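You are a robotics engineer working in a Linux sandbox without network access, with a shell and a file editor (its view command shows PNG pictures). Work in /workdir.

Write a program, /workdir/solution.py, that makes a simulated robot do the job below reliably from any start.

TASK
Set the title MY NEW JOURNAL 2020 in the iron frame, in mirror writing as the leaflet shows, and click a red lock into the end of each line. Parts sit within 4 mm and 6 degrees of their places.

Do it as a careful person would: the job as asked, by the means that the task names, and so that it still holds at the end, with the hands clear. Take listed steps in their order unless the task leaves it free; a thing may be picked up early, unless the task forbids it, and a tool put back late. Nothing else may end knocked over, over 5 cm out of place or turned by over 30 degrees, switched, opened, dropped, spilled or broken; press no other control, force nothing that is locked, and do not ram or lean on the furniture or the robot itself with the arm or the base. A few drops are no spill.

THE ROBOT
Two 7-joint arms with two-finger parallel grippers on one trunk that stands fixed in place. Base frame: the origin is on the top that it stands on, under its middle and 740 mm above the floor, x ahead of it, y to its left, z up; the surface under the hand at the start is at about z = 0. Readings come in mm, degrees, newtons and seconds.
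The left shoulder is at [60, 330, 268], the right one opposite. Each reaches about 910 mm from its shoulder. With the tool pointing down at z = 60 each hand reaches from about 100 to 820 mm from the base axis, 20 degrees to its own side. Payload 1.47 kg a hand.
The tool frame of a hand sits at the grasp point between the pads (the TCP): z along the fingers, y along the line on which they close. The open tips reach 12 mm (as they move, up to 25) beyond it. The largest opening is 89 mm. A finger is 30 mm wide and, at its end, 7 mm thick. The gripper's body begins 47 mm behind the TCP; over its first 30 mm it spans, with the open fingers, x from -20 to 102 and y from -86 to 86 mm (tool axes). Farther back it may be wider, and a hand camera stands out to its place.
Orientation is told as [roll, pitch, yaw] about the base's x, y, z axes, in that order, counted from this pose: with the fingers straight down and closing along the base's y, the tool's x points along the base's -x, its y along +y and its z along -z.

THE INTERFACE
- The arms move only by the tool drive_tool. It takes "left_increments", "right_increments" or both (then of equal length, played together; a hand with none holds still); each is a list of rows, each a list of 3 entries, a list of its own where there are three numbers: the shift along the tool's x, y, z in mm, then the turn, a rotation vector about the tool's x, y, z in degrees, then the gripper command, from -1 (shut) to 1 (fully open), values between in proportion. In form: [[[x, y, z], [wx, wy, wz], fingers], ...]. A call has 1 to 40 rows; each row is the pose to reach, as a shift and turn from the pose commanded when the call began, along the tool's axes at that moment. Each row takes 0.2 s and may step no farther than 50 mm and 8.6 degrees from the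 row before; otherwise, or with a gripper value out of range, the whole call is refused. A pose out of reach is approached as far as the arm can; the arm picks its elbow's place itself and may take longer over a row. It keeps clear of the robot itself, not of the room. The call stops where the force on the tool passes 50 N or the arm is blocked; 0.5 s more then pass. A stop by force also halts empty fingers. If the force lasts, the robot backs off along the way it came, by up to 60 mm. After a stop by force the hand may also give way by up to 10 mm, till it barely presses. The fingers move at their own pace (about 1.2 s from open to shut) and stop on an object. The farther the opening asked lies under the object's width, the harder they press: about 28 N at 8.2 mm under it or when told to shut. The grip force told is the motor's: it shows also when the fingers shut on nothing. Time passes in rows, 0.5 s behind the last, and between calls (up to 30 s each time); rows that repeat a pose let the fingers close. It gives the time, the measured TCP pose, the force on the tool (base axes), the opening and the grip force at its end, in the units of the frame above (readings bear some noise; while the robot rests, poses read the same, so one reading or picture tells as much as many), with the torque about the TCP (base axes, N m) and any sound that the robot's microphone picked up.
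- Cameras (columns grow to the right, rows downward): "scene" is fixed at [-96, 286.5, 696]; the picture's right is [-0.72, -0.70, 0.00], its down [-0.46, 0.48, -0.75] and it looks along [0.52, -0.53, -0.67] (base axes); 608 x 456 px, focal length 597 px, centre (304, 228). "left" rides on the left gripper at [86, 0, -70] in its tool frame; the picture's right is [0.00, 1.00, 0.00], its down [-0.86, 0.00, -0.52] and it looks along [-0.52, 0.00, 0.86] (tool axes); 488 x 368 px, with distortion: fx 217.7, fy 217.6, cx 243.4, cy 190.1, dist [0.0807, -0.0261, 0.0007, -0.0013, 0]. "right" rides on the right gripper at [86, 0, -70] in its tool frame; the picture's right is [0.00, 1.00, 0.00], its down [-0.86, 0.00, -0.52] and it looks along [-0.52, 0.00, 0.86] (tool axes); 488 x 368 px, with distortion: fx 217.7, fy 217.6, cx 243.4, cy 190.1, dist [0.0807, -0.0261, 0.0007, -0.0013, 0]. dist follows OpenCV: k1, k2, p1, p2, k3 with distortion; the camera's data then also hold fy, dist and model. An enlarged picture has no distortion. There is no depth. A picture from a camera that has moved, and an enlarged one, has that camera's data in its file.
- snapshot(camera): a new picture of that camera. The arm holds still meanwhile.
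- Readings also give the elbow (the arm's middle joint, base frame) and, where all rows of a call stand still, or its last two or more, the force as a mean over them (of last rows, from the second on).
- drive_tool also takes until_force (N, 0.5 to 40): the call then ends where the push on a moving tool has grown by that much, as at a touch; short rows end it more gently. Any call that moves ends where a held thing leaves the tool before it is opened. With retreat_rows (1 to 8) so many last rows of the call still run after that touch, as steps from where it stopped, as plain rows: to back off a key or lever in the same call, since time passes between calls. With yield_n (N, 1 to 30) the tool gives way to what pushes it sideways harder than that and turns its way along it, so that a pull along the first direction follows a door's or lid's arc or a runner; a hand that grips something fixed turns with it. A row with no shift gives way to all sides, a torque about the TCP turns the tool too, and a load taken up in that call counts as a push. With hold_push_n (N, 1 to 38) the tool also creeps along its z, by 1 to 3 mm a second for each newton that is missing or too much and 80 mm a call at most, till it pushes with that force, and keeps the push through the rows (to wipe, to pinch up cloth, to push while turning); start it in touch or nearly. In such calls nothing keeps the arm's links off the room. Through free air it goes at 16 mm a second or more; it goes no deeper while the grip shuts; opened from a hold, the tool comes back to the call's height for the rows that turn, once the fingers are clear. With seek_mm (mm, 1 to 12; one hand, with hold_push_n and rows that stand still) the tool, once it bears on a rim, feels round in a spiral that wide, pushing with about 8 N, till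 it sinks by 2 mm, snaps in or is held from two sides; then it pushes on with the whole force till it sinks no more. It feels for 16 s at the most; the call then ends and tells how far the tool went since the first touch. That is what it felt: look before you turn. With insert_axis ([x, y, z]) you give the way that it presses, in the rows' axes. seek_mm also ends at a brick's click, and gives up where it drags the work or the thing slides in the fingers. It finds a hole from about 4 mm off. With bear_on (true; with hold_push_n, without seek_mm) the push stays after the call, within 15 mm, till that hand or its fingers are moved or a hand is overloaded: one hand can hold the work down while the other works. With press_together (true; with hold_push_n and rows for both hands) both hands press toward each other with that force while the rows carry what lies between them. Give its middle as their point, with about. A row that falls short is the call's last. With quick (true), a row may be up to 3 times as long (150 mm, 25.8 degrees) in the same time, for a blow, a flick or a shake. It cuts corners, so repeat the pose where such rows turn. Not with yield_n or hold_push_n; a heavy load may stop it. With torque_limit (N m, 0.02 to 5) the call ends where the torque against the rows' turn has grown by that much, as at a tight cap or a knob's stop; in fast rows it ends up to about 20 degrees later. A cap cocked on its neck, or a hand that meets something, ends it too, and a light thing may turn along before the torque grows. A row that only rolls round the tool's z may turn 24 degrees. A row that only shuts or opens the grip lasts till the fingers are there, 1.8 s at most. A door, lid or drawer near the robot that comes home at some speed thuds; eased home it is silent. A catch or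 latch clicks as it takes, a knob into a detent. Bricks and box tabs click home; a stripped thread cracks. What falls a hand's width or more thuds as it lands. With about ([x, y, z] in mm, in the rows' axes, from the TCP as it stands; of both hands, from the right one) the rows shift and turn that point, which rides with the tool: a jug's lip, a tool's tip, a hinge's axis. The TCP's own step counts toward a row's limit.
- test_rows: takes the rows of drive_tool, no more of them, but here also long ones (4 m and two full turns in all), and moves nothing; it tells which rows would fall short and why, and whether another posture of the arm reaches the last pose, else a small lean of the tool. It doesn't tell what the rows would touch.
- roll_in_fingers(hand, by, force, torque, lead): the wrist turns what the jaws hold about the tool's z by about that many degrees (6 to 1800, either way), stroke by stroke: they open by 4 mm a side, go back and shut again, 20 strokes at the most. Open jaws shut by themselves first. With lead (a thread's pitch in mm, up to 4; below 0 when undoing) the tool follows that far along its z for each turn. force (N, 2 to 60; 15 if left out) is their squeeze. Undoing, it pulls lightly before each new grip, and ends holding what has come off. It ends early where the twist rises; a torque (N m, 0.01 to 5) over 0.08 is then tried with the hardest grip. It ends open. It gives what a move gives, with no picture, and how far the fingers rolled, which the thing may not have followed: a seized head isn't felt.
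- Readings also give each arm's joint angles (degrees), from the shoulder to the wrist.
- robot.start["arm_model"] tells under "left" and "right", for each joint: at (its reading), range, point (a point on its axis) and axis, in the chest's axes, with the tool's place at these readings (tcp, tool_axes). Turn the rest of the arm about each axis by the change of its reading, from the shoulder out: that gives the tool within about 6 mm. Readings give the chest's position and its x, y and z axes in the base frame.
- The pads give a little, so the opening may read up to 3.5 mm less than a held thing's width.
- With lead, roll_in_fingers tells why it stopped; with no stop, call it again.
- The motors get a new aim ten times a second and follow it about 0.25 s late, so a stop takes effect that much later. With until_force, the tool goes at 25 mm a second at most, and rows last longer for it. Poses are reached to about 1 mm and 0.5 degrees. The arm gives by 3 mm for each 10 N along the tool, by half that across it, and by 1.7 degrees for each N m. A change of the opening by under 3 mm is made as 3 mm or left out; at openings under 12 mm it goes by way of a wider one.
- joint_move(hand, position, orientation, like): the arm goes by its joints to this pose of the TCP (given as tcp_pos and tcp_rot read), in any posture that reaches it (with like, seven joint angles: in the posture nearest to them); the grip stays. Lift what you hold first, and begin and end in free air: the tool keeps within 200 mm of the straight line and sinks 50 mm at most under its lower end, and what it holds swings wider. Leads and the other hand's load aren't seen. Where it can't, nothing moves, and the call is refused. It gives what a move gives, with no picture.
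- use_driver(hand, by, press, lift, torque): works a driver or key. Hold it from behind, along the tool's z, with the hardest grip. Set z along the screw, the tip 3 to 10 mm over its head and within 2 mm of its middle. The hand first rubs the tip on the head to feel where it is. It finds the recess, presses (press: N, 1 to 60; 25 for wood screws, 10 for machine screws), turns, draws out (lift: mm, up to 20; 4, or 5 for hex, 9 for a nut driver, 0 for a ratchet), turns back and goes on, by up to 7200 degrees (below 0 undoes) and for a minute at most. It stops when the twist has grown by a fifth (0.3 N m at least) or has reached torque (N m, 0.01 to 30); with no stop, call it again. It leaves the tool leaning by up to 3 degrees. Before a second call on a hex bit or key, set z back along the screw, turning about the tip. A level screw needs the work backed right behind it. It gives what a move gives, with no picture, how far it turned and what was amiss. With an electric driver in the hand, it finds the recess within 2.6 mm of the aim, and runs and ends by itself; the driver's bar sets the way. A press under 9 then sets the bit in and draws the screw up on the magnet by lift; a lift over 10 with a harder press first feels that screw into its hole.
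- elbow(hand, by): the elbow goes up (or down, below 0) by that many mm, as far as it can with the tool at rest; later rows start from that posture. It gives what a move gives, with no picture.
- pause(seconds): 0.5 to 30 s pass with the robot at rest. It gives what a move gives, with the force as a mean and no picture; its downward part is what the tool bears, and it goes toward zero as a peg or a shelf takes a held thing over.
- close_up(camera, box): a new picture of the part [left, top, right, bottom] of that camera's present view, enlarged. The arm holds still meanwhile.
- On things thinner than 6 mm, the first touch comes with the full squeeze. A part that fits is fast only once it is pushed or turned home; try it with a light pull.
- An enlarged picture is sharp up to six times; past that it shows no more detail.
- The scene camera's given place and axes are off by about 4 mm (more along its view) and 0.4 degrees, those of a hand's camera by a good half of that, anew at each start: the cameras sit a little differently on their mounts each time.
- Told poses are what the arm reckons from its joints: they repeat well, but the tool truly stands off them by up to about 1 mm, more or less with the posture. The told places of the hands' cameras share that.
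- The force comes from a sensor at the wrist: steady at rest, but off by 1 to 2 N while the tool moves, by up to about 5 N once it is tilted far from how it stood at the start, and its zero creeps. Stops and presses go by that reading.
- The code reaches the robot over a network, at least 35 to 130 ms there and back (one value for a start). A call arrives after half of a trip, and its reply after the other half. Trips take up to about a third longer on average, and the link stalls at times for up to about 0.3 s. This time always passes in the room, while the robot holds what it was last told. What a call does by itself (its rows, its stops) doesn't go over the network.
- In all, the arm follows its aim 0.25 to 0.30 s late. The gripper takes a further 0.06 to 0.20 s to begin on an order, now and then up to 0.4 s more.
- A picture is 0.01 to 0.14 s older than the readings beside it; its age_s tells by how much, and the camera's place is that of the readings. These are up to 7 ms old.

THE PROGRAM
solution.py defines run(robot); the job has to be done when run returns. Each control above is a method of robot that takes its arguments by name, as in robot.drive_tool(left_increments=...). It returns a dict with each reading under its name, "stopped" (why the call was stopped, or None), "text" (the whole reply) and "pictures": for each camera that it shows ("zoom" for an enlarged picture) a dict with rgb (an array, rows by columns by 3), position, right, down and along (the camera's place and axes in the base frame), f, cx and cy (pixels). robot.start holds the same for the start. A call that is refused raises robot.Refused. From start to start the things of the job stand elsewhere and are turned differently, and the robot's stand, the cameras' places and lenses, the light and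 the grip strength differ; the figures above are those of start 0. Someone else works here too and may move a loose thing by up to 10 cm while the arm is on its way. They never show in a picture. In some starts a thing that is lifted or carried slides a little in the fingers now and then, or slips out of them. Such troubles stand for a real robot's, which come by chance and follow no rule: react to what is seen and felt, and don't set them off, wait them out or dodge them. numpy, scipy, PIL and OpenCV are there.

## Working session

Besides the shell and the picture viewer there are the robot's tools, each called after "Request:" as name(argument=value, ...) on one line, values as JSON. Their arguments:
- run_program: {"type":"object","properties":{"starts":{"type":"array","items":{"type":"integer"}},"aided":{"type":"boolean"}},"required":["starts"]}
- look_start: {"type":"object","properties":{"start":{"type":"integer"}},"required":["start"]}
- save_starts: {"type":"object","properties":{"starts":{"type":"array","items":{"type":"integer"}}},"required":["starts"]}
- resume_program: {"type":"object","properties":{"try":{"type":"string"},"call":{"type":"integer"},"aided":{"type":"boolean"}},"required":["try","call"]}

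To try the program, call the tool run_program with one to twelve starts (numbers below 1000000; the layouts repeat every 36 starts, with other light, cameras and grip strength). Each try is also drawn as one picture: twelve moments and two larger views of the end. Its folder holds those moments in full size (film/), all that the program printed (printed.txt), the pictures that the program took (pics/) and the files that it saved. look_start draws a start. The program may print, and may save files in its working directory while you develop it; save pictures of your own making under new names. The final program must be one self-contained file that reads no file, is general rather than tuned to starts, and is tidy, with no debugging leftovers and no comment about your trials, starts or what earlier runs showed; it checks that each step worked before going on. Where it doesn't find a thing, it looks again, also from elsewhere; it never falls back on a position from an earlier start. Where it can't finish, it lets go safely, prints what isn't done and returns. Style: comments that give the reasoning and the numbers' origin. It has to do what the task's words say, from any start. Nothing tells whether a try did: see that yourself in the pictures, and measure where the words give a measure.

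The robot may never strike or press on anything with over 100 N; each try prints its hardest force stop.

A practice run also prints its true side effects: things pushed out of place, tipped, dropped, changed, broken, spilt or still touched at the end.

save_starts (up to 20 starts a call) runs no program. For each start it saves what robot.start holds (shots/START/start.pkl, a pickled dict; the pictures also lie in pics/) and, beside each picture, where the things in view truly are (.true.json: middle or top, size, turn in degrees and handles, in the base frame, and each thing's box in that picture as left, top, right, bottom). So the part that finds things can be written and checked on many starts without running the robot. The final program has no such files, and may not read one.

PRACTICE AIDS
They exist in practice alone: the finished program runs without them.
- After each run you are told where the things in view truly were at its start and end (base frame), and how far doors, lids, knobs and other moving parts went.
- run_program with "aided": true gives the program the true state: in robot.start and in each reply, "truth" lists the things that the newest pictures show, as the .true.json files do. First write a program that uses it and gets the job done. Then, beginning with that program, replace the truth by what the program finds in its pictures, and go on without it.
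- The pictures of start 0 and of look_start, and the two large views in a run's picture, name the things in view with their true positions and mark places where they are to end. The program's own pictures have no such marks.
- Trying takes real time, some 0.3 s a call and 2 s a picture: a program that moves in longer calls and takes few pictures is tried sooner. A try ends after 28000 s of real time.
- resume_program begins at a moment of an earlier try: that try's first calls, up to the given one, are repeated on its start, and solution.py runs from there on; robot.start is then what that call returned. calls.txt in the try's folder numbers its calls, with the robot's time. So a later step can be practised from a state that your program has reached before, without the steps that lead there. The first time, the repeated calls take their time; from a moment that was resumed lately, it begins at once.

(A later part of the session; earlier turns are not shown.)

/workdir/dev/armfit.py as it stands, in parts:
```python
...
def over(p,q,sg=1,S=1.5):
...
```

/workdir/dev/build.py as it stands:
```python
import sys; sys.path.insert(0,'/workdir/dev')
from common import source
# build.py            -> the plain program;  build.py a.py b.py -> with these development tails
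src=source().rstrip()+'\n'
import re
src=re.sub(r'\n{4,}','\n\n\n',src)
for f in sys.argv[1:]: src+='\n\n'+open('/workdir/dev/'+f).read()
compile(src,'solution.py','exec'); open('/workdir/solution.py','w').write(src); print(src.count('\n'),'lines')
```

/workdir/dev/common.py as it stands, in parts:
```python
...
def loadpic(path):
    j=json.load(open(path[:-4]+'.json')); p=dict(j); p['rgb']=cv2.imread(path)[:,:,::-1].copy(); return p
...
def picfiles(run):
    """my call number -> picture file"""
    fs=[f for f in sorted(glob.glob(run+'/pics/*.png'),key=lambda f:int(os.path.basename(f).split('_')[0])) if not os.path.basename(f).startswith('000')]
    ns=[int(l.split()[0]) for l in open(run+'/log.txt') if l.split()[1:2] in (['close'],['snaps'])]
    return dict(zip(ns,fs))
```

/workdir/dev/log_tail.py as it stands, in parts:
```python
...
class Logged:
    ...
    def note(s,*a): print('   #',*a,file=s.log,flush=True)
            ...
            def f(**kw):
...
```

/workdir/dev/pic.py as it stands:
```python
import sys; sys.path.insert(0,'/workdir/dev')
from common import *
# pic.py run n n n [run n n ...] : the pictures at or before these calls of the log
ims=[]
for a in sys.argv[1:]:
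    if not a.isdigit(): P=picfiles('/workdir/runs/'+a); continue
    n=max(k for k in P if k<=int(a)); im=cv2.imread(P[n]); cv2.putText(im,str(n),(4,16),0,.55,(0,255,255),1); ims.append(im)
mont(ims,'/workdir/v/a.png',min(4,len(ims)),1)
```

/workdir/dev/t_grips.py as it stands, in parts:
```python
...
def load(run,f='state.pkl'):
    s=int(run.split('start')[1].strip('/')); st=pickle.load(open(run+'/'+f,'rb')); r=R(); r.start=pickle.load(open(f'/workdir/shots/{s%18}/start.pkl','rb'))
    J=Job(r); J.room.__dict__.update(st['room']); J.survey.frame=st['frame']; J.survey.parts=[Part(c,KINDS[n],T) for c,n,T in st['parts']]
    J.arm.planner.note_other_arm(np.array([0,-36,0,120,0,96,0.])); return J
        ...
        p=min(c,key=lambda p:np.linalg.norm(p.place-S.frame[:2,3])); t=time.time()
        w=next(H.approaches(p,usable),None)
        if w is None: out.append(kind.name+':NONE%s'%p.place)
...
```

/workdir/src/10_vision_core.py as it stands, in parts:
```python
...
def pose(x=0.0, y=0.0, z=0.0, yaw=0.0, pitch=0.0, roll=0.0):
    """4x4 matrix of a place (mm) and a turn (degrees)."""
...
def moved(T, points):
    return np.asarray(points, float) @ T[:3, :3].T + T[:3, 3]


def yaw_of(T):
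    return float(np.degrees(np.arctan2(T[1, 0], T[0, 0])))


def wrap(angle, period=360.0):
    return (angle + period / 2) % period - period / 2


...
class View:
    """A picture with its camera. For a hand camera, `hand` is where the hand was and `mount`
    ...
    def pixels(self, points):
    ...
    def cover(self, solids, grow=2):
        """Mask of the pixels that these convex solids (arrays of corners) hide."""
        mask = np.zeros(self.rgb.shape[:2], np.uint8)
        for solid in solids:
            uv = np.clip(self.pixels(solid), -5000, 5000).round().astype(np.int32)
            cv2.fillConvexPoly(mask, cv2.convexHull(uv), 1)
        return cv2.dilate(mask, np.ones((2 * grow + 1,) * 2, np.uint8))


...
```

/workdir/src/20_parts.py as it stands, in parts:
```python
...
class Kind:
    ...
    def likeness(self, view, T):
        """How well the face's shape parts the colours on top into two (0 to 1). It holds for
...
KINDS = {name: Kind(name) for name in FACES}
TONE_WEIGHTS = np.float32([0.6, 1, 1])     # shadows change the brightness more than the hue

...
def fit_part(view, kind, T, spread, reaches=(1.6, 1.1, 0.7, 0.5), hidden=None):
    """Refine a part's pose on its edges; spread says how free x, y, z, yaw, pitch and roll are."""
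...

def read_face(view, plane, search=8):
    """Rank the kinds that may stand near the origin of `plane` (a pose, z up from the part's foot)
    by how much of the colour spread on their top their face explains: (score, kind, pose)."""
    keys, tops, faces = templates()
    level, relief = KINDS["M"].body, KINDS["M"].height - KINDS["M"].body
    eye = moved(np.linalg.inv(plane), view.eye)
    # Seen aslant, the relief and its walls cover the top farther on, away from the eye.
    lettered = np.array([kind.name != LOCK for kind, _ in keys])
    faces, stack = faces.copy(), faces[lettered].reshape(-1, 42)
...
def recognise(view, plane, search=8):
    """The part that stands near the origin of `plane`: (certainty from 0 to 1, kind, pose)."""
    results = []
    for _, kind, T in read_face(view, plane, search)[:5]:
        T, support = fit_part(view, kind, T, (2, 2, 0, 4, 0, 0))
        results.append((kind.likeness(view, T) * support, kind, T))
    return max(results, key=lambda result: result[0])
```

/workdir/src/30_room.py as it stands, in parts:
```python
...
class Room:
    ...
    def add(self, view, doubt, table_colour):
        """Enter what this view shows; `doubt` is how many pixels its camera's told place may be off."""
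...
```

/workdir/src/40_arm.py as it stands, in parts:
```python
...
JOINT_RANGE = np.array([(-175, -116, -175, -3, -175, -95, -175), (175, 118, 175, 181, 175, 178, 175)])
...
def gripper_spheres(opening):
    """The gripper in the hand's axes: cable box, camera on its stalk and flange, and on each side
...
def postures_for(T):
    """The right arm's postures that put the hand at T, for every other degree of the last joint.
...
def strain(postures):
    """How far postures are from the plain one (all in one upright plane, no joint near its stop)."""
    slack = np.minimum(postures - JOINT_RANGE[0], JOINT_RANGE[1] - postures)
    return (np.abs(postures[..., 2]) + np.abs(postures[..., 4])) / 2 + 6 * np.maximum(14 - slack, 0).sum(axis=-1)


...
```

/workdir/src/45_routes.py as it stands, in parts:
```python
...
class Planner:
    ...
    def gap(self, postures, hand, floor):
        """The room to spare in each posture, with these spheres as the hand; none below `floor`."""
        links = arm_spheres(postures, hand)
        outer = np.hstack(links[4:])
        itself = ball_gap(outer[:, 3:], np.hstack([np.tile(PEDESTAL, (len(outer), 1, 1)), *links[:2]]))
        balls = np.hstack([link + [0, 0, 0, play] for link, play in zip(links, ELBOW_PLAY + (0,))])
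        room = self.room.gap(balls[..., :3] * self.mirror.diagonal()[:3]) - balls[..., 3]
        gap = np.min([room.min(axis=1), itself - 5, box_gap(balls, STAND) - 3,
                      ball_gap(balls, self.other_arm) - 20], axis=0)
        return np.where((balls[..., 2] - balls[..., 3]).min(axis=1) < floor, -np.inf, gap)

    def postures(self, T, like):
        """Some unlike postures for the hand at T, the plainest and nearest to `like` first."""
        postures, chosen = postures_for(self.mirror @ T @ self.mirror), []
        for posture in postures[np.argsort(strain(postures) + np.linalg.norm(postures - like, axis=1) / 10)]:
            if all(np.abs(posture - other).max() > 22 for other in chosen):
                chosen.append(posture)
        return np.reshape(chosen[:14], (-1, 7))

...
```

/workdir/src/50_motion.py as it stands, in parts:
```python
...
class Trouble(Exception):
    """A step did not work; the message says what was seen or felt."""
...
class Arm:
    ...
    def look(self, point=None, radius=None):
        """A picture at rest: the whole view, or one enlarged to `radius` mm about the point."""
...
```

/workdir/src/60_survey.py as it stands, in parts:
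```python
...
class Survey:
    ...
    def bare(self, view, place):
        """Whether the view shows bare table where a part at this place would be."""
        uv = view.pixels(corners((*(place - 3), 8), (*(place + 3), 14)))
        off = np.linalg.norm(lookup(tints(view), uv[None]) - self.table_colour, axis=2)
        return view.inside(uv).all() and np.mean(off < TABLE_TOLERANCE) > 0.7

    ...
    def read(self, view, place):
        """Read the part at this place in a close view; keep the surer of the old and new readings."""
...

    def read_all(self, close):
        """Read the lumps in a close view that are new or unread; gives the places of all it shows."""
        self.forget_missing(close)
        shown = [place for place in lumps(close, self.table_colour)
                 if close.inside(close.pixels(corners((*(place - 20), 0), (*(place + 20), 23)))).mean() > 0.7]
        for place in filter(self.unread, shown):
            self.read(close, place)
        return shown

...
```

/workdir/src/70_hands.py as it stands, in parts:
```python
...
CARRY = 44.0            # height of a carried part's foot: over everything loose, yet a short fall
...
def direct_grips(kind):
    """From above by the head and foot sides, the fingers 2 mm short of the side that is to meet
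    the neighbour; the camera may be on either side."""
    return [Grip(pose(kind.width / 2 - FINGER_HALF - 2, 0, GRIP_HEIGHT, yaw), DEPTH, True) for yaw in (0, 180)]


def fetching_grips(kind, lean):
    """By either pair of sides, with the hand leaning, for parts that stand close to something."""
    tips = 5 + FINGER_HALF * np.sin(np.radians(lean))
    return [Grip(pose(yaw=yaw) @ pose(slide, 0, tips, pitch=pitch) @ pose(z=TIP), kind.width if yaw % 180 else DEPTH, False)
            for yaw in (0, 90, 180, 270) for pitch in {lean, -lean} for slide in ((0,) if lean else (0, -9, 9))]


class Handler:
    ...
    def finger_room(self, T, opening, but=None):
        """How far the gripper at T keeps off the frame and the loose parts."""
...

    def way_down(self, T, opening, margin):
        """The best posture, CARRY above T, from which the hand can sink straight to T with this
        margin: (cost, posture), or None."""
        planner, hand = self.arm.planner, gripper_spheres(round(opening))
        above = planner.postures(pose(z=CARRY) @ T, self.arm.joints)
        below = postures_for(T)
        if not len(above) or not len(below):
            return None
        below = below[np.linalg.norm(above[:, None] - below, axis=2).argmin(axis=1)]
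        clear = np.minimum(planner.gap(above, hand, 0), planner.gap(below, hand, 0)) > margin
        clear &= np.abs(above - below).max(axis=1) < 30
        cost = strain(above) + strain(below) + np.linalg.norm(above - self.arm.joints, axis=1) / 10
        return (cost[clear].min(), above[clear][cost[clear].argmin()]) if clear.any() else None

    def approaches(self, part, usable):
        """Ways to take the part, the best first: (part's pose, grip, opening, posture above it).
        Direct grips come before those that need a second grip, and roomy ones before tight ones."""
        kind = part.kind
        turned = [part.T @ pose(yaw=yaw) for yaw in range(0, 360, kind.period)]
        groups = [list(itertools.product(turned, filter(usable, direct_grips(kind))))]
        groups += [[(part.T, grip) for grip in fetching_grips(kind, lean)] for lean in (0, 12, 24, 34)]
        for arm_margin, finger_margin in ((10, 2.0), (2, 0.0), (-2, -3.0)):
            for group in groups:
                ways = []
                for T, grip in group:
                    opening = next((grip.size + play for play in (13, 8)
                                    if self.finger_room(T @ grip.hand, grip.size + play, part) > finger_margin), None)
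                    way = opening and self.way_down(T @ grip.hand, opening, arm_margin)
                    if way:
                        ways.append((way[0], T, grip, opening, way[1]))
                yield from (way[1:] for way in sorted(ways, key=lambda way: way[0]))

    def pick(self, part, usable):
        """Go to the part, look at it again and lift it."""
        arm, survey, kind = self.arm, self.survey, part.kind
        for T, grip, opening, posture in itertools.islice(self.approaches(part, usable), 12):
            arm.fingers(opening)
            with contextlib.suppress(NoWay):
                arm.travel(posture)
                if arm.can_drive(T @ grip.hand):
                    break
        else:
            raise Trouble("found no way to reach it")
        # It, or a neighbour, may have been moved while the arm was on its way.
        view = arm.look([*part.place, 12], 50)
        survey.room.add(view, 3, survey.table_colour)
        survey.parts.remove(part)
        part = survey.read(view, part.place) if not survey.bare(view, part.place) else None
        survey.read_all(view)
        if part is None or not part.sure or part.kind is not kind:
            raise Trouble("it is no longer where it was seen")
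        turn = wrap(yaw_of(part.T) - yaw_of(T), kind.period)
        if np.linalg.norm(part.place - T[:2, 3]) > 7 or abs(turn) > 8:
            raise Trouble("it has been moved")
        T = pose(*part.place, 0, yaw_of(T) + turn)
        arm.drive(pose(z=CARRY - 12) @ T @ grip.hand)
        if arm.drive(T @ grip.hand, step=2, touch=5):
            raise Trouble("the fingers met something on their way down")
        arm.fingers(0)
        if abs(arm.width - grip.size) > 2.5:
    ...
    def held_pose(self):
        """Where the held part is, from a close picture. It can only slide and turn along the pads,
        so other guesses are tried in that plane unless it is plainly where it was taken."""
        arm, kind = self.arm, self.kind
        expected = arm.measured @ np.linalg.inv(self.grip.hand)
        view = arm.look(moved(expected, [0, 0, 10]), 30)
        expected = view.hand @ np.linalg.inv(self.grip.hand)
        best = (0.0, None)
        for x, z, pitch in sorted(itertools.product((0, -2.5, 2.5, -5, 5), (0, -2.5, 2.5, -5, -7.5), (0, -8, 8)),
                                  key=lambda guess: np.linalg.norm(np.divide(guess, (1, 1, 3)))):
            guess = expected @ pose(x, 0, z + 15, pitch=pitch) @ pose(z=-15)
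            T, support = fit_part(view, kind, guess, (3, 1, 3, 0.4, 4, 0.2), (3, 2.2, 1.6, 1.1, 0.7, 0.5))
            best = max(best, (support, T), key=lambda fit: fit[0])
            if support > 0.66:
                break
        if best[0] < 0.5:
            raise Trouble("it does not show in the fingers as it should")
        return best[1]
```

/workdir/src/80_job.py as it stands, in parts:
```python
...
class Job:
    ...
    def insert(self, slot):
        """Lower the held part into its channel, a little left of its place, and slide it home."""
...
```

```bash
cd /workdir; cat > dev/t_cover.py <<'E'
import sys; sys.path.insert(0,'/workdir/dev')
from t_grips import *
J=load('/workdir/runs/015_start0'); S=J.survey; P=picfiles('/workdir/runs/015_start0')
v=View(loadpic(P[119]))
for p in S.parts:
    c=moved(p.T,p.kind.corners); d=(c-v.eye)@v.camera[:3,2]; m=v.cover([c]).mean()
    if m>0.03: print(p.kind.name,p.place,d.min(),d.max(),m)
E
python3 dev/t_cover.py; python3 dev/pic.py 015_start0 119 015_start4 428 493 505
```

```text
L [ 418. -438.] -16.465017260497394 18.861485790990503 1.0
2 [ 155. -434.] -11.802654292692155 20.472004471690365 0.47726968995010693
```

View /workdir/v/a.png

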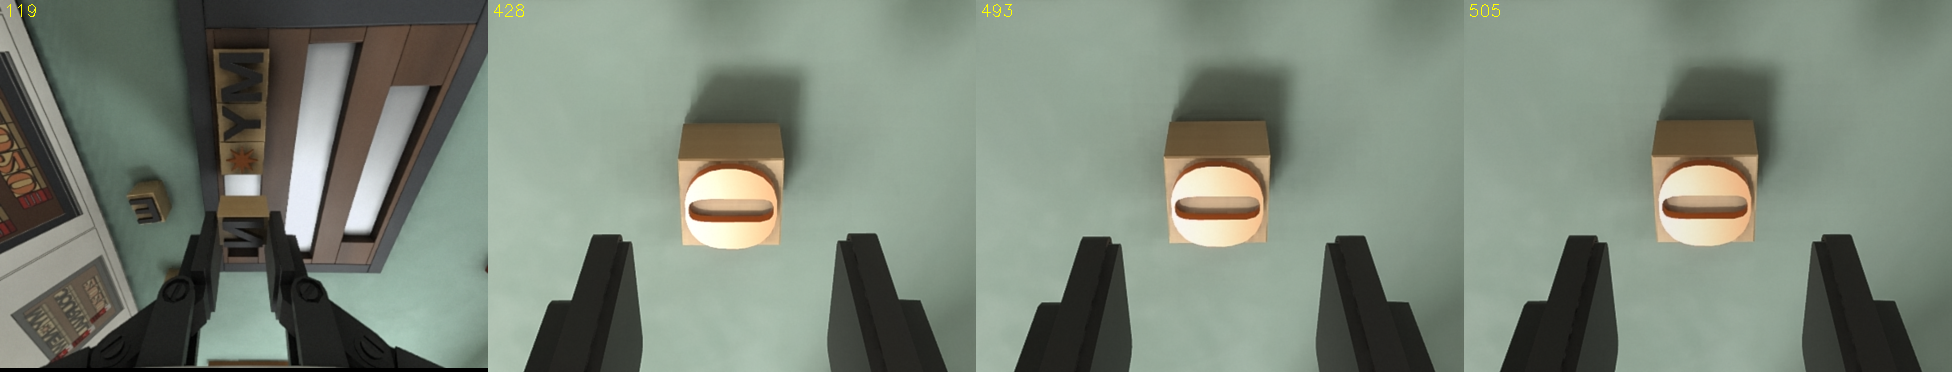

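```bash
cd /workdir; python3 - <<'E'
import re
p='src/10_vision_core.py'; s=open(p).read()
s=s.replace("""        for solid in solids:
            uv = np.clip(self.pixels(solid), -5000, 5000).round().astype(np.int32)
            cv2.fillConvexPoly(mask, cv2.convexHull(uv), 1)
""","""        for solid in solids:
            if np.min((solid - self.eye) @ self.camera[:3, 2]) > 20:    # else beside or behind the camera
                cv2.fillConvexPoly(mask, cv2.convexHull(self.pixels(solid).round().astype(np.int32)), 1)
""")
open(p,'w').write(s)
E
cat > dev/t_hover.py <<'E'
import sys; sys.path.insert(0,'/workdir/dev')
from t_grips import *
np.set_printoptions(precision=2)
def refit(view,kind,T):
    fits=[fit_part(view,kind,T@pose(x,y),(3,3,0,4,0,0),(3,2.2,1.6,1.1,0.7,0.5)) for x,y in ((0,0),(3,0),(-3,0),(0,3),(0,-3))]
    return max(fits,key=lambda f:f[1])
for run in sys.argv[1:]:
    run='/workdir/runs/'+run; J=load(run); S=J.survey; P=picfiles(run); mount=pickle.load(open(run+'/state.pkl','rb'))['mount']
    L=[l for l in open(run+'/log.txt')]; seen=set()
    for i,l in enumerate(L):
        if l.split()[1:2]==['close'] and any(' test_' in k for k in L[i-2:i]):
            n=int(l.split()[0]); v=View(loadpic(P[n]),mount)
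            p=min(S.parts,key=lambda p:np.linalg.norm(p.place-v.hand[:2,3]))
            if np.linalg.norm(p.place-v.hand[:2,3])>25 or id(p) in seen: continue
            seen.add(id(p))
            T,s=refit(v,p.kind,p.T); c,k,T2=recognise(v,pose(*p.place))
            wrong=[refit(v,p.kind,p.T@pose(*d)) for d in ((0,0,0,30),(0,0,0,90),(0,0,0,180),(14,0,0,0),(0,14,0,0))]
            other=max((refit(v,kk,p.T)[1],kk.name) for kk in KINDS.values() if kk is not p.kind and abs(kk.width-p.kind.width)<2.5)
            print(n,p.kind.name,'sup %.2f like %.2f'%(s,p.kind.likeness(v,T)),'d',(T-p.T)[:2,3],'| rec %s %.2f %.1f'%(k.name,c,np.linalg.norm((T2-T)[:2,3])),'| wrong',np.array([w[1] for w in wrong]),'%.2f %s'%other)
E
python3 dev/t_hover.py 015_start4 015_start0
```

```text
43 M sup 0.86 like 0.59 d [0.65 0.7 ] | rec M 0.51 0.0 | wrong [0.23 0.38 0.67 0.32 0.25] 0.62 Y
69 Y sup 0.87 like 0.89 d [-1.25  2.65] | rec Y 0.74 0.0 | wrong [0.23 0.47 0.66 0.33 0.21] 0.71 N
108 * sup 0.88 like 0.71 d [-0.14  1.37] | rec * 0.62 0.0 | wrong [0.22 0.38 0.89 0.28 0.26] 0.60 A
145 N sup 0.87 like 0.68 d [0.63 0.62] | rec N 0.58 0.0 | wrong [0.23 0.38 0.87 0.31 0.26] 0.76 L
166 E sup 0.89 like 0.88 d [0.68 1.28] | rec E 0.78 0.0 | wrong [0.26 0.32 0.66 0.25 0.29] 0.73 LTraceback (most recent call last):
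  File "/workdir/dev/t_hover.py", line 18, in <module>
    other=max((refit(v,kk,p.T)[1],kk.name) for kk in KINDS.values() if kk is not p.kind and abs(kk.width-p.kind.width)<2.5)
ValueError: max() iterable argument is empty
```

```bash
cd /workdir; sed -i 's/p.kind.width)<2.5)/p.kind.width)<3.2)/' dev/t_hover.py; python3 dev/t_hover.py 015_start4 015_start0 | tail -17
```

```text
166 E sup 0.89 like 0.88 d [0.68 1.28] | rec E 0.78 0.0 | wrong [0.26 0.32 0.66 0.25 0.29] 0.73 L
187 W sup 0.89 like 0.88 d [-0.48  1.14] | rec W 0.78 0.0 | wrong [0.22 0.31 0.59 0.33 0.18] 0.55 0
210 J sup 0.89 like 0.68 d [-0.64  1.43] | rec J 0.60 0.0 | wrong [0.29 0.27 0.68 0.25 0.25] 0.60 L
237 O sup 0.85 like 0.81 d [1.3  0.92] | rec O 0.69 0.0 | wrong [0.29 0.38 0.86 0.18 0.3 ] 0.56 M
275 U sup 0.77 like 0.63 d [-1.16  1.33] | rec U 0.48 0.0 | wrong [0.26 0.3  0.63 0.31 0.24] 0.65 L
301 R sup 0.89 like 0.66 d [0.31 1.17] | rec R 0.60 0.0 | wrong [0.2  0.33 0.59 0.3  0.3 ] 0.70 N
327 N sup 0.80 like 0.70 d [0.39 0.76] | rec N 0.55 0.0 | wrong [0.25 0.3  0.8  0.38 0.17] 0.73 L
348 A sup 0.96 like 0.85 d [-0.74  1.25] | rec A 0.82 0.0 | wrong [0.21 0.44 0.69 0.28 0.32] 0.67 O
379 L sup 0.86 like 0.80 d [-0.62  1.66] | rec L 0.68 0.0 | wrong [0.23 0.25 0.67 0.38 0.23] 0.68 E
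406 2 sup 0.85 like 0.67 d [-0.4   1.11] | rec 2 0.58 0.0 | wrong [0.25 0.4  0.54 0.33 0.2 ] 0.62 A
428 0 sup 0.82 like 0.42 d [-0.23  0.61] | rec 1 0.19 4.3 | wrong [0.2  0.61 0.83 0.31 0.19] 0.59 9
435 0 sup 0.84 like 0.77 d [-0.46  1.56] | rec 0 0.65 0.0 | wrong [0.25 0.55 0.85 0.3  0.25] 0.63 9
458 2 sup 0.90 like 0.61 d [0.41 0.64] | rec 2 0.54 0.0 | wrong [0.23 0.36 0.55 0.33 0.24] 0.60 A
47 M sup 0.89 like 0.76 d [-0.35  0.29] | rec M 0.67 0.0 | wrong [0.24 0.4  0.77 0.27 0.3 ] 0.70 N
68 Y sup 0.85 like 0.93 d [-0.55  0.36] | rec Y 0.79 0.0 | wrong [0.2  0.39 0.62 0.31 0.16] 0.58 *
90 * sup 0.95 like 0.73 d [-0.46  0.02] | rec * 0.69 0.0 | wrong [0.24 0.43 0.97 0.3  0.26] 0.64 U
111 N sup 0.92 like 0.91 d [-0.57 -0.2 ] | rec N 0.84 0.0 | wrong [0.25 0.28 0.92 0.28 0.24] 0.71 L
```

```bash
cd /workdir; python3 - <<'E'
def sub(p,a,b):
    s=open(p).read(); assert s.count(a)==1,(p,a,s.count(a)); open(p,'w').write(s.replace(a,b))
sub('src/40_arm.py','''    """How far postures are from the plain one (all in one upright plane, no joint near its stop)."""
    slack = np.minimum(postures - JOINT_RANGE[0], JOINT_RANGE[1] - postures)
    return (np.abs(postures[..., 2]) + np.abs(postures[..., 4])) / 2 + 6 * np.maximum(14 - slack, 0).sum(axis=-1)
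''','''    """How far postures are from the plain one: all in one upright plane, no joint near its stop,
    and the wrist not bent backwards, since the way there tips the hand over."""
    slack = np.minimum(postures - JOINT_RANGE[0], JOINT_RANGE[1] - postures)
    return ((np.abs(postures[..., 2]) + np.abs(postures[..., 4])) / 2 + 6 * np.maximum(14 - slack, 0).sum(axis=-1)
            + np.clip(-8 * postures[..., 5], 0, 200))
''')
sub('src/45_routes.py','itself - 5,','itself - 18,')
s=open('src/70_hands.py').read()
a=s.index('    def way_down('); b=s.index('    def pick(')
s=s[:a]+'''    def way_down(self, T, opening, margin):
        """The best posture, CARRY above T, from which the hand can sink straight to T with this
        margin: (cost, posture), or None."""
        planner, hand = self.arm.planner, gripper_spheres(round(opening))
        above = planner.postures(pose(z=CARRY) @ T, self.arm.joints)
        below = postures_for(T)
        if not len(above) or not len(below):
            return None
        below = below[np.linalg.norm(above[:, None] - below, axis=2).argmin(axis=1)]
        gap = np.minimum(planner.gap(above, hand, 0), planner.gap(below, hand, 0))
        clear = (gap > margin) & (np.abs(above - below).max(axis=1) < 30)
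        cost = (strain(above) + strain(below) + np.linalg.norm(above - self.arm.joints, axis=1) / 10
                + 50 * np.maximum(10 - gap, 0))
        return (cost[clear].min(), above[clear][cost[clear].argmin()]) if clear.any() else None

    def approaches(self, part, usable):
        """Ways to take the part, the best first: (part's pose, grip, opening, posture above it).
        Tight places, a leaning hand and the need for a second grip all count against a way."""
        kind, ways = part.kind, []
        choices = [(0, part.T @ pose(yaw=yaw), grip) for yaw in range(0, 360, kind.period)
                   for grip in filter(usable, direct_grips(kind))]
        choices += [(150 + 4 * lean, part.T, grip) for lean in (0, 12, 24, 34) for grip in fetching_grips(kind, lean)]
        for toll, T, grip in choices:
            if len(ways) >= 2 and sorted(way[0] for way in ways)[1] < toll:
                break
            for opening in (grip.size + 13, grip.size + 8):
                room = self.finger_room(T @ grip.hand, opening, part)
                if room > 2:
                    break
                toll += 30
            way = room > -3 and self.way_down(T @ grip.hand, opening, -2)
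            if way:
                ways.append((toll + 150 * max(2 - room, 0) + way[0], T, grip, opening, way[1]))
        return [way[1:] for way in sorted(ways, key=lambda way: way[0])]

'''+s[b:]
s=s.replace('in itertools.islice(self.approaches(part, usable), 12):','in self.approaches(part, usable)[:12]:')
a=s.index('        view = arm.look([*part.place, 12], 50)'); b=s.index('        turn = wrap(yaw_of(part.T)')
s=s[:a]+'''        part = survey.look_again(part)
'''+s[b:]
open('src/70_hands.py','w').write(s)
sub('src/60_survey.py','''    def read_all(self, close):''','''    def look_again(self, part):
        """The part and its neighbours as a close picture from here shows them now."""
        view = self.arm.look([*part.place, 12], 50)
        self.room.add(view, 3, self.table_colour)
        self.parts.remove(part)
        again = None if self.bare(view, part.place) else self.read(view, part.place)
        if again and not again.sure:
            # Glare may hide the face. Two thirds of its edges in place still say that it is the same.
            T, support = refit_part(view, part.kind, part.T)
            if support > 0.68:
                again.certainty, again.kind, again.T = part.certainty, part.kind, T
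        self.read_all(view)
        if not (again and again.sure and again.kind is part.kind):
            raise Trouble("it is no longer where it was seen")
        return again

    def read_all(self, close):''')
sub('src/20_parts.py','''def read_face(view''','''def refit_part(view, kind, T):
    """The same for a part that stands on a level top within about 5 mm of T."""
    return max((fit_part(view, kind, T @ pose(x, y), (3, 3, 0, 4, 0, 0), WIDE_REACHES)
                for x, y in ((0, 0), (3, 0), (-3, 0), (0, 3), (0, -3))), key=lambda fit: fit[1])


def read_face(view''')
sub('src/20_parts.py','''TONE_WEIGHTS = np''','''WIDE_REACHES = (3, 2.2, 1.6, 1.1, 0.7, 0.5)
TONE_WEIGHTS = np''')
sub('src/70_hands.py','(3, 1, 3, 0.4, 4, 0.2), (3, 2.2, 1.6, 1.1, 0.7, 0.5))','(3, 1, 3, 0.4, 4, 0.2), WIDE_REACHES)')
sub('src/70_hands.py','''        if best[0] < 0.5:''','''        LOG.note("held", round(best[0], 2), (np.linalg.inv(expected) @ best[1])[:3, 3].round(1))
        if best[0] < 0.5:''')
sub('dev/t_grips.py','w=next(H.approaches(p,usable),None)','w=next(iter(H.approaches(p,usable)),None)')
sub('dev/t_grips.py',"' s%.0f g","' s%.0f g") if False else None
E
python3 dev/t_grips.py runs/014_start4 runs/014_start9 runs/014_start13 runs/014_start0
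```

```text
runs/014_start4 6s M:F24 s2 g85 f25 r1 | Y:F24 s17 g15 f37 r2 | *:F24 s17 g59 f11 r1 | N:D s0 g96 f27 r1 | E:D s0 g125 f3 r1 | W:D s0 g83 f9 r1 | J:D s0 g99 f27 r1 | O:F34 s3 g49 f32 r1 | U:D s0 g53 f40 r1 | R:D s0 g86 f48 r1 | N:D s0 g67 f53 r1 | A:D s0 g39 f38 r1 | L:D s0 g74 f3 r1 | 2:D s0 g37 f9 r1 | 0:F24 s3 g75 f36 r1 | 2:D s0 g77 f28 r1 | 0:D s0 g62 f50 r1 | #:D s0 g101 f19 r1 | #:D s0 g85 f22 r1 | #:F34 s4 g42 f34 r1
runs/014_start9 10s M:F0 s0 g64 f7 r1 | Y:D s0 g82 f48 r1 | *:D s73 g10 f36 r1 | N:D s0 g98 f23 r1 | E:D s0 g18 f40 r1 | W:F34 s28 g23 f16 r1 | J:F34 s17 g43 f19 r1 | O:D s21 g12 f63 r1 | U:D s0 g20 f33 r1 | R:D s0 g94 f21 r1 | N:D s0 g79 f23 r1 | A:F12 s45 g10 f38 rNone 3s | L:D s21 g19 f32 r1 | 2:F24 s21 g17 f84 r1 | 0:D s0 g14 f47 r1 | 2:F12 s6 g11 f44 r1 | 0:F34 s4 g38 f43 r1 | #:F24 s4 g32 f23 r1 | #:D s0 g94 f32 r1 | #:D s0 g98 f53 r1
runs/014_start13 8s M:D s0 g97 f21 r1 | Y:F24 s27 g33 f12 r1 | *:F34 s64 g11 f18 r1 | N:D s0 g98 f15 r1 | E:D s0 g98 f15 r1 | W:D s21 g47 f16 r1 | J:F34 s5 g38 f7 r1 | O:D s0 g75 f27 r1 | U:F24 s18 g38 f18 r1 | R:F12 s9 g39 f41 r1 | N:D s0 g35 f48 r1 | A:F34 s3 g12 f7 r1 | L:D s0 g20 f23 r1 | 2:D s18 g29 f11 r1 | 0:D s45 g15 f20 r2 | 2:D s77 g25 f58 r1 | 0:D s63 g16 f131 r2 | #:F12 s22 g16 f43 r1 | #:D s0 g99 f69 r1 | #:D s0 g82 f53 r1
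runs/014_start0 7s M:D s3 g37 f13 r1 | Y:D s0 g66 f7 r1 | *:D s31 g17 f8 r1 | N:Dn s0 g92 f3 r1 | E:D s3 g44 f30 r1 | W:F24 s30 g7 f17 r1 | J:D s30 g48 f15 r1 | O:D s43 g42 f6 r1 | U:F24 s2 g58 f34 r1 | R:D s0 g69 f13 r1 | N:F34 s6 g55 f50 r1 | A:D s0 g53 f24 r1 | L:F0 s0 g11 f70 r1 | 2:D s0 g139 f58 r1 | 0:D s0 g44 f13 r1 | 2:F34 s9 g17 f8 r1 | 0:D s3 g26 f41 r1 | #:D s0 g29 f84 r1 | #:D s0 g50 f24 r1 | #:F34 s30 g12 f123 r1
```

```bash
cd /workdir; python3 dev/build.py log_tail.py; cat > dev/summ.sh <<'E'
#!/bin/bash
# summ.sh run_dir [width]
grep "#" /workdir/runs/$1/log.txt | grep -v "^[0-9]" | cut -c6-130 | tr '\n' ';' | sed 's/PART/\nPART/g; s/aim-meas \[[^]]*\]//g; s/  */ /g' | cut -c1-${2:-300}; echo
E
chmod +x dev/summ.sh
```

```text
1542 lines
```

Request:
run_program(starts=[0,1,2,3,5,6])

```text
start 0: the program ran to its end; ended at 905 s after 616 calls; force stops 0; side effects: none; picture: runs/016_start0/film.png
truly, at the start (base frame, mm): iron type frame middle [370.0, -136.0, 9.0], turned -89.0 degrees; letter m block middle [233.0, -123.0, 12.0], turned 155.0 degrees; letter y block middle [454.0, -335.0, 12.0], turned -43.0 degrees; star block middle [252.0, -187.0, 12.0], turned 63.0 degrees; letter n block middle [432.0, -10.0, 12.0], turned 82.0 degrees; letter e block middle [487.0, -113.0, 12.0], turned -172.0 degrees; letter w block middle [233.0, -454.0, 12.0], turned -172.0 degrees; letter j block middle [310.0, -323.0, 12.0], turned -62.0 degrees; letter o block middle [284.0, -371.0, 12.0], turned -17.0 degrees; letter u block middle [194.0, -202.0, 12.0], turned 126.0 degrees; letter r block middle [402.0, -286.0, 12.0], turned -151.0 degrees; letter n block middle [193.0, -278.0, 12.0], turned 79.0 degrees; letter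 a block middle [379.0, -386.0, 12.0], turned -43.0 degrees; letter l block middle [418.0, -438.0, 12.0], turned 129.0 degrees; figure two block middle [156.0, -434.0, 12.0], turned 95.0 degrees; figure nought block middle [312.0, -422.0, 12.0], turned -72.0 degrees
truly, at the end (base frame, mm): iron type frame middle [370.0, -137.0, 9.0], turned -89.0 degrees; letter m block middle [418.0, -200.0, 20.0], turned -89.0 degrees; letter y block middle [418.0, -178.0, 20.0], turned -89.0 degrees; star block middle [418.0, -157.0, 20.0], turned 91.0 degrees; letter n block middle [418.0, -137.0, 20.0], turned -89.0 degrees; letter e block middle [417.0, -117.0, 20.0], turned -89.0 degrees; letter w block middle [417.0, -93.0, 20.0], turned -89.0 degrees; letter j block middle [371.0, -206.0, 20.0], turned -89.0 degrees; letter o block middle [371.0, -187.0, 20.0], turned 91.0 degrees; letter u block middle [371.0, -167.0, 20.0], turned -89.0 degrees; letter r block middle [370.0, -146.0, 20.0], turned -89.0 degrees; letter n block middle [370.0, -126.0, 20.0], turned 91.0 degrees; letter a block middle [370.0, -105.0, 20.0], turned -89.0 degrees; letter l block middle [369.0, -85.0, 20.0], turned -89.0 degrees; figure two block middle [323.0, -135.0, 20.0], turned -89.0 degrees; figure nought block middle [323.0, -110.0, 20.0], turned 91.0 degrees
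calls 616 real 828 s cpu 34

start 1: the program ran to its end; ended at 1027 s after 668 calls; force stops 0; side effects: none; picture: runs/016_start1/film.png
truly, at the start (base frame, mm): iron type frame middle [367.0, -226.0, 9.0], turned -82.0 degrees; letter m block middle [328.0, -29.0, 12.0], turned -86.0 degrees; letter y block middle [152.0, -187.0, 12.0], turned 168.0 degrees; star block middle [200.0, -276.0, 12.0], turned -66.0 degrees; letter n block middle [441.0, 91.0, 12.0], turned -46.0 degrees; letter e block middle [275.0, 13.0, 12.0], turned 105.0 degrees; letter w block middle [464.0, -452.0, 12.0], turned 93.0 degrees; letter j block middle [456.0, -68.0, 12.0], turned -37.0 degrees; letter o block middle [134.0, -20.0, 12.0], turned -107.0 degrees; letter u block middle [314.0, -379.0, 12.0], turned 144.0 degrees; letter r block middle [87.0, -131.0, 12.0], turned -117.0 degrees; letter n block middle [186.0, -98.0, 12.0], turned -137.0 degrees; letter l block middle [455.0, -380.0, 12.0], turned 145.0 degrees; figure two block middle [400.0, -485.0, 12.0], turned 42.0 degrees; figure nought block middle [200.0, -328.0, 12.0], turned -156.0 degrees; figure two block middle [316.0, 96.0, 12.0], turned -172.0 degrees
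truly, at the end (base frame, mm): iron type frame middle [367.0, -227.0, 9.0], turned -82.0 degrees; letter m block middle [423.0, -283.0, 20.0], turned -82.0 degrees; letter y block middle [420.0, -262.0, 20.0], turned -82.0 degrees; star block middle [416.0, -241.0, 20.0], turned -82.0 degrees; letter n block middle [365.0, -216.0, 20.0], turned 98.0 degrees; letter e block middle [411.0, -201.0, 20.0], turned -82.0 degrees; letter w block middle [407.0, -177.0, 20.0], turned -82.0 degrees; letter j block middle [377.0, -296.0, 20.0], turned -82.0 degrees; letter o block middle [374.0, -277.0, 20.0], turned -82.0 degrees; letter u block middle [371.0, -256.0, 20.0], turned -82.0 degrees; letter r block middle [368.0, -236.0, 20.0], turned -82.0 degrees; letter n block middle [414.0, -220.0, 20.0], turned -82.0 degrees; letter a block middle [362.0, -195.0, 20.0], turned -82.0 degrees; letter l block middle [359.0, -176.0, 20.0], turned -82.0 degrees; figure two block middle [327.0, -279.0, 20.0], turned -82.0 degrees; figure nought block middle [316.0, -206.0, 20.0], turned -81.0 degrees
TROUBLE 2 487 the fingers closed to 0 mm, not on it
TROUBLE 2 494 it is no longer where it was seen
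calls 668 real 916 s cpu 38

start 2: the program ran to its end; ended at 1104 s after 783 calls; force stops 0; side effects: none; picture: runs/016_start2/film.png
truly, at the start (base frame, mm): iron type frame middle [325.0, -120.0, 9.0], turned -90.0 degrees; letter m block middle [228.0, -342.0, 12.0], turned -78.0 degrees; letter y block middle [45.0, -96.0, 12.0], turned -138.0 degrees; star block middle [267.0, -432.0, 12.0], turned -113.0 degrees; letter n block middle [440.0, -22.0, 12.0], turned -133.0 degrees; letter e block middle [328.0, 39.0, 12.0], turned -101.0 degrees; letter w block middle [490.0, -383.0, 12.0], turned 120.0 degrees; letter j block middle [198.0, -83.0, 12.0], turned -169.0 degrees; letter o block middle [237.0, 131.0, 12.0], turned -26.0 degrees; letter u block middle [264.0, -275.0, 12.0], turned -26.0 degrees; letter r block middle [438.0, -164.0, 12.0], turned 58.0 degrees; letter n block middle [432.0, 176.0, 12.0], turned -58.0 degrees; letter a block middle [434.0, -385.0, 12.0], turned 7.0 degrees; letter l block middle [332.0, -263.0, 12.0], turned -110.0 degrees; figure two block middle [208.0, -212.0, 12.0], turned 109.0 degrees; figure nought block middle [391.0, -301.0, 12.0], turned 106.0 degrees
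truly, at the end (base frame, mm): iron type frame middle [325.0, -120.0, 9.0], turned -90.0 degrees; letter m block middle [372.0, -184.0, 20.0], turned -90.0 degrees; letter y block middle [372.0, -162.0, 20.0], turned -90.0 degrees; star block middle [372.0, -141.0, 20.0], turned 90.0 degrees; letter n block middle [325.0, -109.0, 20.0], turned 90.0 degrees; letter e block middle [372.0, -101.0, 20.0], turned -90.0 degrees; letter w block middle [372.0, -77.0, 20.0], turned -90.0 degrees; letter j block middle [325.0, -190.0, 20.0], turned -90.0 degrees; letter o block middle [325.0, -171.0, 20.0], turned 90.0 degrees; letter u block middle [325.0, -150.0, 20.0], turned -90.0 degrees; letter r block middle [325.0, -130.0, 20.0], turned -90.0 degrees; letter n block middle [372.0, -120.0, 20.0], turned 90.0 degrees; letter a block middle [325.0, -89.0, 20.0], turned -90.0 degrees; letter l block middle [325.0, -69.0, 20.0], turned -90.0 degrees; figure two block middle [278.0, -117.0, 20.0], turned -90.0 degrees; figure nought block middle [278.0, -142.0, 20.0], turned 90.0 degrees
TROUBLE Y 139 it has been moved
TROUBLE * 212 it has been moved
TROUBLE N 259 it is no longer where it was seen
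TROUBLE # 730 the lock did not click
TROUBLE # 780 the lock did not click
calls 783 real 1008 s cpu 56

start 3: the program ran to its end; ended at 1063 s after 784 calls; force stops 0; side effects: none; picture: runs/016_start3/film.png
truly, at the start (base frame, mm): iron type frame middle [375.0, -170.0, 9.0], turned -90.0 degrees; letter m block middle [377.0, -333.0, 12.0], turned -134.0 degrees; letter y block middle [215.0, -438.0, 12.0], turned 116.0 degrees; star block middle [433.0, -465.0, 12.0], turned 49.0 degrees; letter n block middle [411.0, 38.0, 12.0], turned 13.0 degrees; letter e block middle [250.0, -4.0, 12.0], turned -171.0 degrees; letter w block middle [251.0, -136.0, 12.0], turned 76.0 degrees; letter j block middle [108.0, -154.0, 12.0], turned 154.0 degrees; letter o block middle [193.0, -188.0, 12.0], turned -15.0 degrees; letter u block middle [395.0, -417.0, 12.0], turned 137.0 degrees; letter r block middle [240.0, -73.0, 12.0], turned -124.0 degrees; letter n block middle [248.0, 79.0, 12.0], turned 178.0 degrees; letter a block middle [375.0, -478.0, 12.0], turned -122.0 degrees; letter l block middle [201.0, -131.0, 12.0], turned 49.0 degrees; figure two block middle [454.0, -309.0, 12.0], turned 68.0 degrees; figure nought block middle [452.0, -372.0, 12.0], turned 166.0 degrees
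truly, at the end (base frame, mm): iron type frame middle [375.0, -170.0, 9.0], turned -90.0 degrees; letter m block middle [422.0, -234.0, 20.0], turned -90.0 degrees; letter y block middle [422.0, -212.0, 20.0], turned -90.0 degrees; star block middle [422.0, -191.0, 20.0], turned -90.0 degrees; letter n block middle [422.0, -171.0, 20.0], turned -90.0 degrees; letter e block middle [422.0, -151.0, 20.0], turned -90.0 degrees; letter w block middle [422.0, -127.0, 20.0], turned -90.0 degrees; letter j block middle [375.0, -240.0, 20.0], turned -90.0 degrees; letter o block middle [375.0, -221.0, 20.0], turned 90.0 degrees; letter u block middle [375.0, -200.0, 20.0], turned -90.0 degrees; letter r block middle [375.0, -177.0, 20.0], turned -90.0 degrees; letter n block middle [248.0, 79.0, 12.0], turned 178.0 degrees; letter a block middle [375.0, -478.0, 12.0], turned -122.0 degrees; letter l block middle [201.0, -131.0, 12.0], turned 49.0 degrees; figure two block middle [454.0, -309.0, 12.0], turned 68.0 degrees; figure nought block middle [452.0, -372.0, 12.0], turned 166.0 degrees
E N 733 it is nowhere to be seen
TROUBLE N 783 it is nowhere to be seen
Traceback (most recent call last):
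  File "solution.py", line 1458, in set_part
    part = self.find(kind, around)
  File "solution.py", line 1374, in find
    raise Trouble("it is nowhere to be seen")
<run_path>.Trouble: it is nowhere to be seen

During handling of the above exception, another exception occurred:

Traceback (most recent call last):
  File "solution.py", line 1537, in run
    try: _run(LOG)
         ~~~~^^^^^
  File "solution.py", line 1494, in run
    job.set_part(kind, slot)
    ~~~~~~~~~~~~^^^^^^^^^^^^
  File "solution.py", line 1478, in set_part
    arm.fingers(max(arm.opening, arm.width + 8))
    ~~~~~~~~~~~^^^^^^^^^^^^^^^^^^^^^^^^^^^^^^^^^
  File "solution.py", line 895, in fingers
    self.drive(self.aim)
    ~~~~~~~~~~^^^^^^^^^^
  File "solution.py", line 876, in drive
    self.call(self.robot.drive_tool, **self.rows(goal, step), **({"until_force": touch} if touch else {}))
    ~~~~~~~~~^^^^^^^^^^^^^^^^^^^^^^^^^^^^^^^^^^^^^^^^^^^^^^^^^^^^^^^^^^^^^^^^^^^^^^^^^^^^^^^^^^^^^^^^^^^^^
  File "solution.py", line 849, in call
    self.reading = control(**arguments)
                   ~~~~~~~^^^^^^^^^^^^^
  File "solution.py", line 1513, in f
    try: r=getattr(s._r,name)(**kw)
           ~~~~~~~~~~~~~~~~~~^^^^^^
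Refused: 1.1573033707865168 is not a number from -1 to 1
ening, arm.width + 8))
    ~~~~~~~~~~~^^^^^^^^^^^^^^^^^^^^^^^^^^^^^^^^^
  File "solution.py", line 895, in fingers
    self.drive(self.aim)
    ~~~~~~~~~~^^^^^^^^^^
  File "solution.py", line 876, in drive
    self.call(self.robot.drive_tool, **self.rows(goal, step), **({"until_force": touch} if touch else {}))
    ~~~~~~~~~^^^^^^^^^^^^^^^^^^^^^^^^^^^^^^^^^^^^^^^^^^^^^^^^^^^^^^^^^^^^^^^^^^^^^^^^^^^^^^^^^^^^^^^^^^^^^
  File "solution.py", line 849, in call
    self.reading = control(**arguments)
                   ~~~~~~~^^^^^^^^^^^^^
  File "solution.py", line 1513, in f
    try: r=getattr(s._r,name)(**kw)
           ~~~~~~~~~~~~~~~~~~^^^^^^
           ~~~~~~~~~~~~^^
Refused: 1.1573033707865168 is not a number from -1 to 1

calls 784 real 843 s cpu 64

start 5: the program ran to its end; ended at 865 s after 566 calls; force stops 0; side effects: none; picture: runs/016_start5/film.png
truly, at the start (base frame, mm): iron type frame middle [375.0, -470.0, 9.0], turned -90.0 degrees; letter m block middle [247.0, -236.0, 12.0], turned 103.0 degrees; letter y block middle [338.0, -303.0, 12.0], turned 176.0 degrees; star block middle [462.0, -764.0, 12.0], turned 22.0 degrees; letter n block middle [405.0, -173.0, 12.0], turned -40.0 degrees; letter e block middle [490.0, -392.0, 12.0], turned 95.0 degrees; letter w block middle [195.0, -538.0, 12.0], turned 92.0 degrees; letter j block middle [427.0, -272.0, 12.0], turned 11.0 degrees; letter o block middle [198.0, -598.0, 12.0], turned -35.0 degrees; letter u block middle [292.0, -634.0, 12.0], turned 76.0 degrees; letter r block middle [338.0, -230.0, 12.0], turned -4.0 degrees; letter n block middle [350.0, -615.0, 12.0], turned 113.0 degrees; letter a block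 middle [260.0, -508.0, 12.0], turned 47.0 degrees; letter l block middle [219.0, -436.0, 12.0], turned -56.0 degrees; figure two block middle [122.0, -598.0, 12.0], turned 56.0 degrees; figure nought block middle [486.0, -695.0, 12.0], turned 35.0 degrees
truly, at the end (base frame, mm): iron type frame middle [375.0, -470.0, 9.0], turned -90.0 degrees; letter m block middle [422.0, -534.0, 20.0], turned -90.0 degrees; letter y block middle [422.0, -512.0, 20.0], turned -90.0 degrees; star block middle [422.0, -491.0, 20.0], turned -90.0 degrees; letter n block middle [375.0, -459.0, 20.0], turned 90.0 degrees; letter e block middle [422.0, -451.0, 20.0], turned -90.0 degrees; letter w block middle [422.0, -427.0, 20.0], turned -90.0 degrees; letter j block middle [375.0, -540.0, 20.0], turned -90.0 degrees; letter o block middle [375.0, -521.0, 20.0], turned 90.0 degrees; letter u block middle [375.0, -500.0, 20.0], turned -90.0 degrees; letter r block middle [375.0, -480.0, 20.0], turned -90.0 degrees; letter n block middle [422.0, -471.0, 20.0], turned 90.0 degrees; letter a block middle [375.0, -439.0, 20.0], turned -90.0 degrees; letter l block middle [375.0, -419.0, 20.0], turned -90.0 degrees; figure two block middle [328.0, -467.0, 20.0], turned -90.0 degrees; figure nought block middle [328.0, -443.0, 20.0], turned -90.0 degrees
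calls 566 real 810 s cpu 30

start 6: the program ran to its end; ended at 468 s after 389 calls; force stops 0; side effects: none; picture: runs/016_start6/film.png
truly, at the start (base frame, mm): iron type frame middle [362.0, -152.0, 9.0], turned 105.0 degrees; letter m block middle [204.0, 172.0, 12.0], turned 135.0 degrees; letter y block middle [481.0, -316.0, 12.0], turned -15.0 degrees; star block middle [289.0, -468.0, 12.0], turned -36.0 degrees; letter n block middle [547.0, 138.0, 12.0], turned 49.0 degrees; letter e block middle [358.0, 106.0, 12.0], turned -97.0 degrees; letter w block middle [153.0, -185.0, 12.0], turned 159.0 degrees; letter j block middle [103.0, -109.0, 12.0], turned -67.0 degrees; letter o block middle [139.0, -53.0, 12.0], turned -164.0 degrees; letter u block middle [434.0, -403.0, 12.0], turned 147.0 degrees; letter r block middle [463.0, 77.0, 12.0], turned -70.0 degrees; letter n block middle [243.0, -317.0, 12.0], turned 111.0 degrees; letter a block middle [306.0, -314.0, 12.0], turned -42.0 degrees; letter l block middle [371.0, -407.0, 12.0], turned -1.0 degrees; figure two block middle [181.0, -435.0, 12.0], turned 179.0 degrees; figure nought block middle [393.0, -346.0, 12.0], turned 97.0 degrees
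truly, at the end (base frame, mm): iron type frame middle [362.0, -152.0, 9.0], turned 105.0 degrees; letter m block middle [425.0, -281.0, 12.0], turned -76.0 degrees; letter y block middle [481.0, -316.0, 12.0], turned -15.0 degrees; letter n block middle [547.0, 138.0, 12.0], turned 49.0 degrees; letter e block middle [358.0, 106.0, 12.0], turned -97.0 degrees; letter w block middle [153.0, -185.0, 12.0], turned 159.0 degrees; letter j block middle [103.0, -109.0, 12.0], turned -67.0 degrees; letter o block middle [139.0, -53.0, 12.0], turned -164.0 degrees; letter u block middle [434.0, -403.0, 12.0], turned 147.0 degrees; letter r block middle [463.0, 77.0, 12.0], turned -70.0 degrees; letter n block middle [243.0, -317.0, 12.0], turned 111.0 degrees; letter a block middle [306.0, -314.0, 12.0], turned -42.0 degrees; letter l block middle [371.0, -407.0, 12.0], turned -1.0 degrees; figure two block middle [181.0, -435.0, 12.0], turned 179.0 degrees; figure nought block middle [393.0, -346.0, 12.0], turned 97.0 degrees; figure two block middle [194.0, -241.0, 12.0], turned -22.0 degrees
TROUBLE M 99 it would not enter the channel
TROUBLE M 139 it would not enter the channel
TROUBLE M 179 it would not enter the channel
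TROUBLE M 219 it would not enter the channel
TROUBLE M 259 it would not enter the channel
TROUBLE M 299 it would not enter the channel
TROUBLE M 339 it would not enter the channel
TROUBLE M 379 it would not enter the channel
Not done from M on: too many tries
calls 389 real 418 s cpu 19
```

```bash
cd /workdir; python3 - <<'E'
import json,glob
for s in range(18):
    for f in glob.glob(f'shots/{s}/pics/*scene.true.json'):
        j=json.load(open(f)); L=j if isinstance(j,list) else j.get('things',j)
        if s==0: print(str(j)[:300])
        for t in (L if isinstance(L,list) else L.values()):
            if 'frame' in str(t.get('name','')): print(s,t.get('middle'),t.get('turn',t.get('turned')),end=' | ')
E
python3 dev/pic.py 016_start6 8 14 20 72
```

```text
{'time_s': 0.0, 'things': [{'name': 'iron type frame', 'centre': [370.0, -136.0, 9.0], 'size': [192.0, 153.0, 17.0], 'yaw': -89.0, 'tilt': 0, 'foot_top_z': [0.0, 17.0], 'box': [198, 227, 354, 349]}, {'name': 'letter m block', 'centre': [233.0, -123.0, 12.0], 'size': [23.0, 26.0, 23.0], 'yaw': 155.0,
0 None None | 1 None None | 2 None None | 3 None None | 4 None None | 5 None None | 6 None None | 7 None None | 8 None None | 9 None None | 10 None None | 11 None None | 12 None None | 13 None None | 14 None None | 15 None None | 16 None None | 17 None None | 
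```

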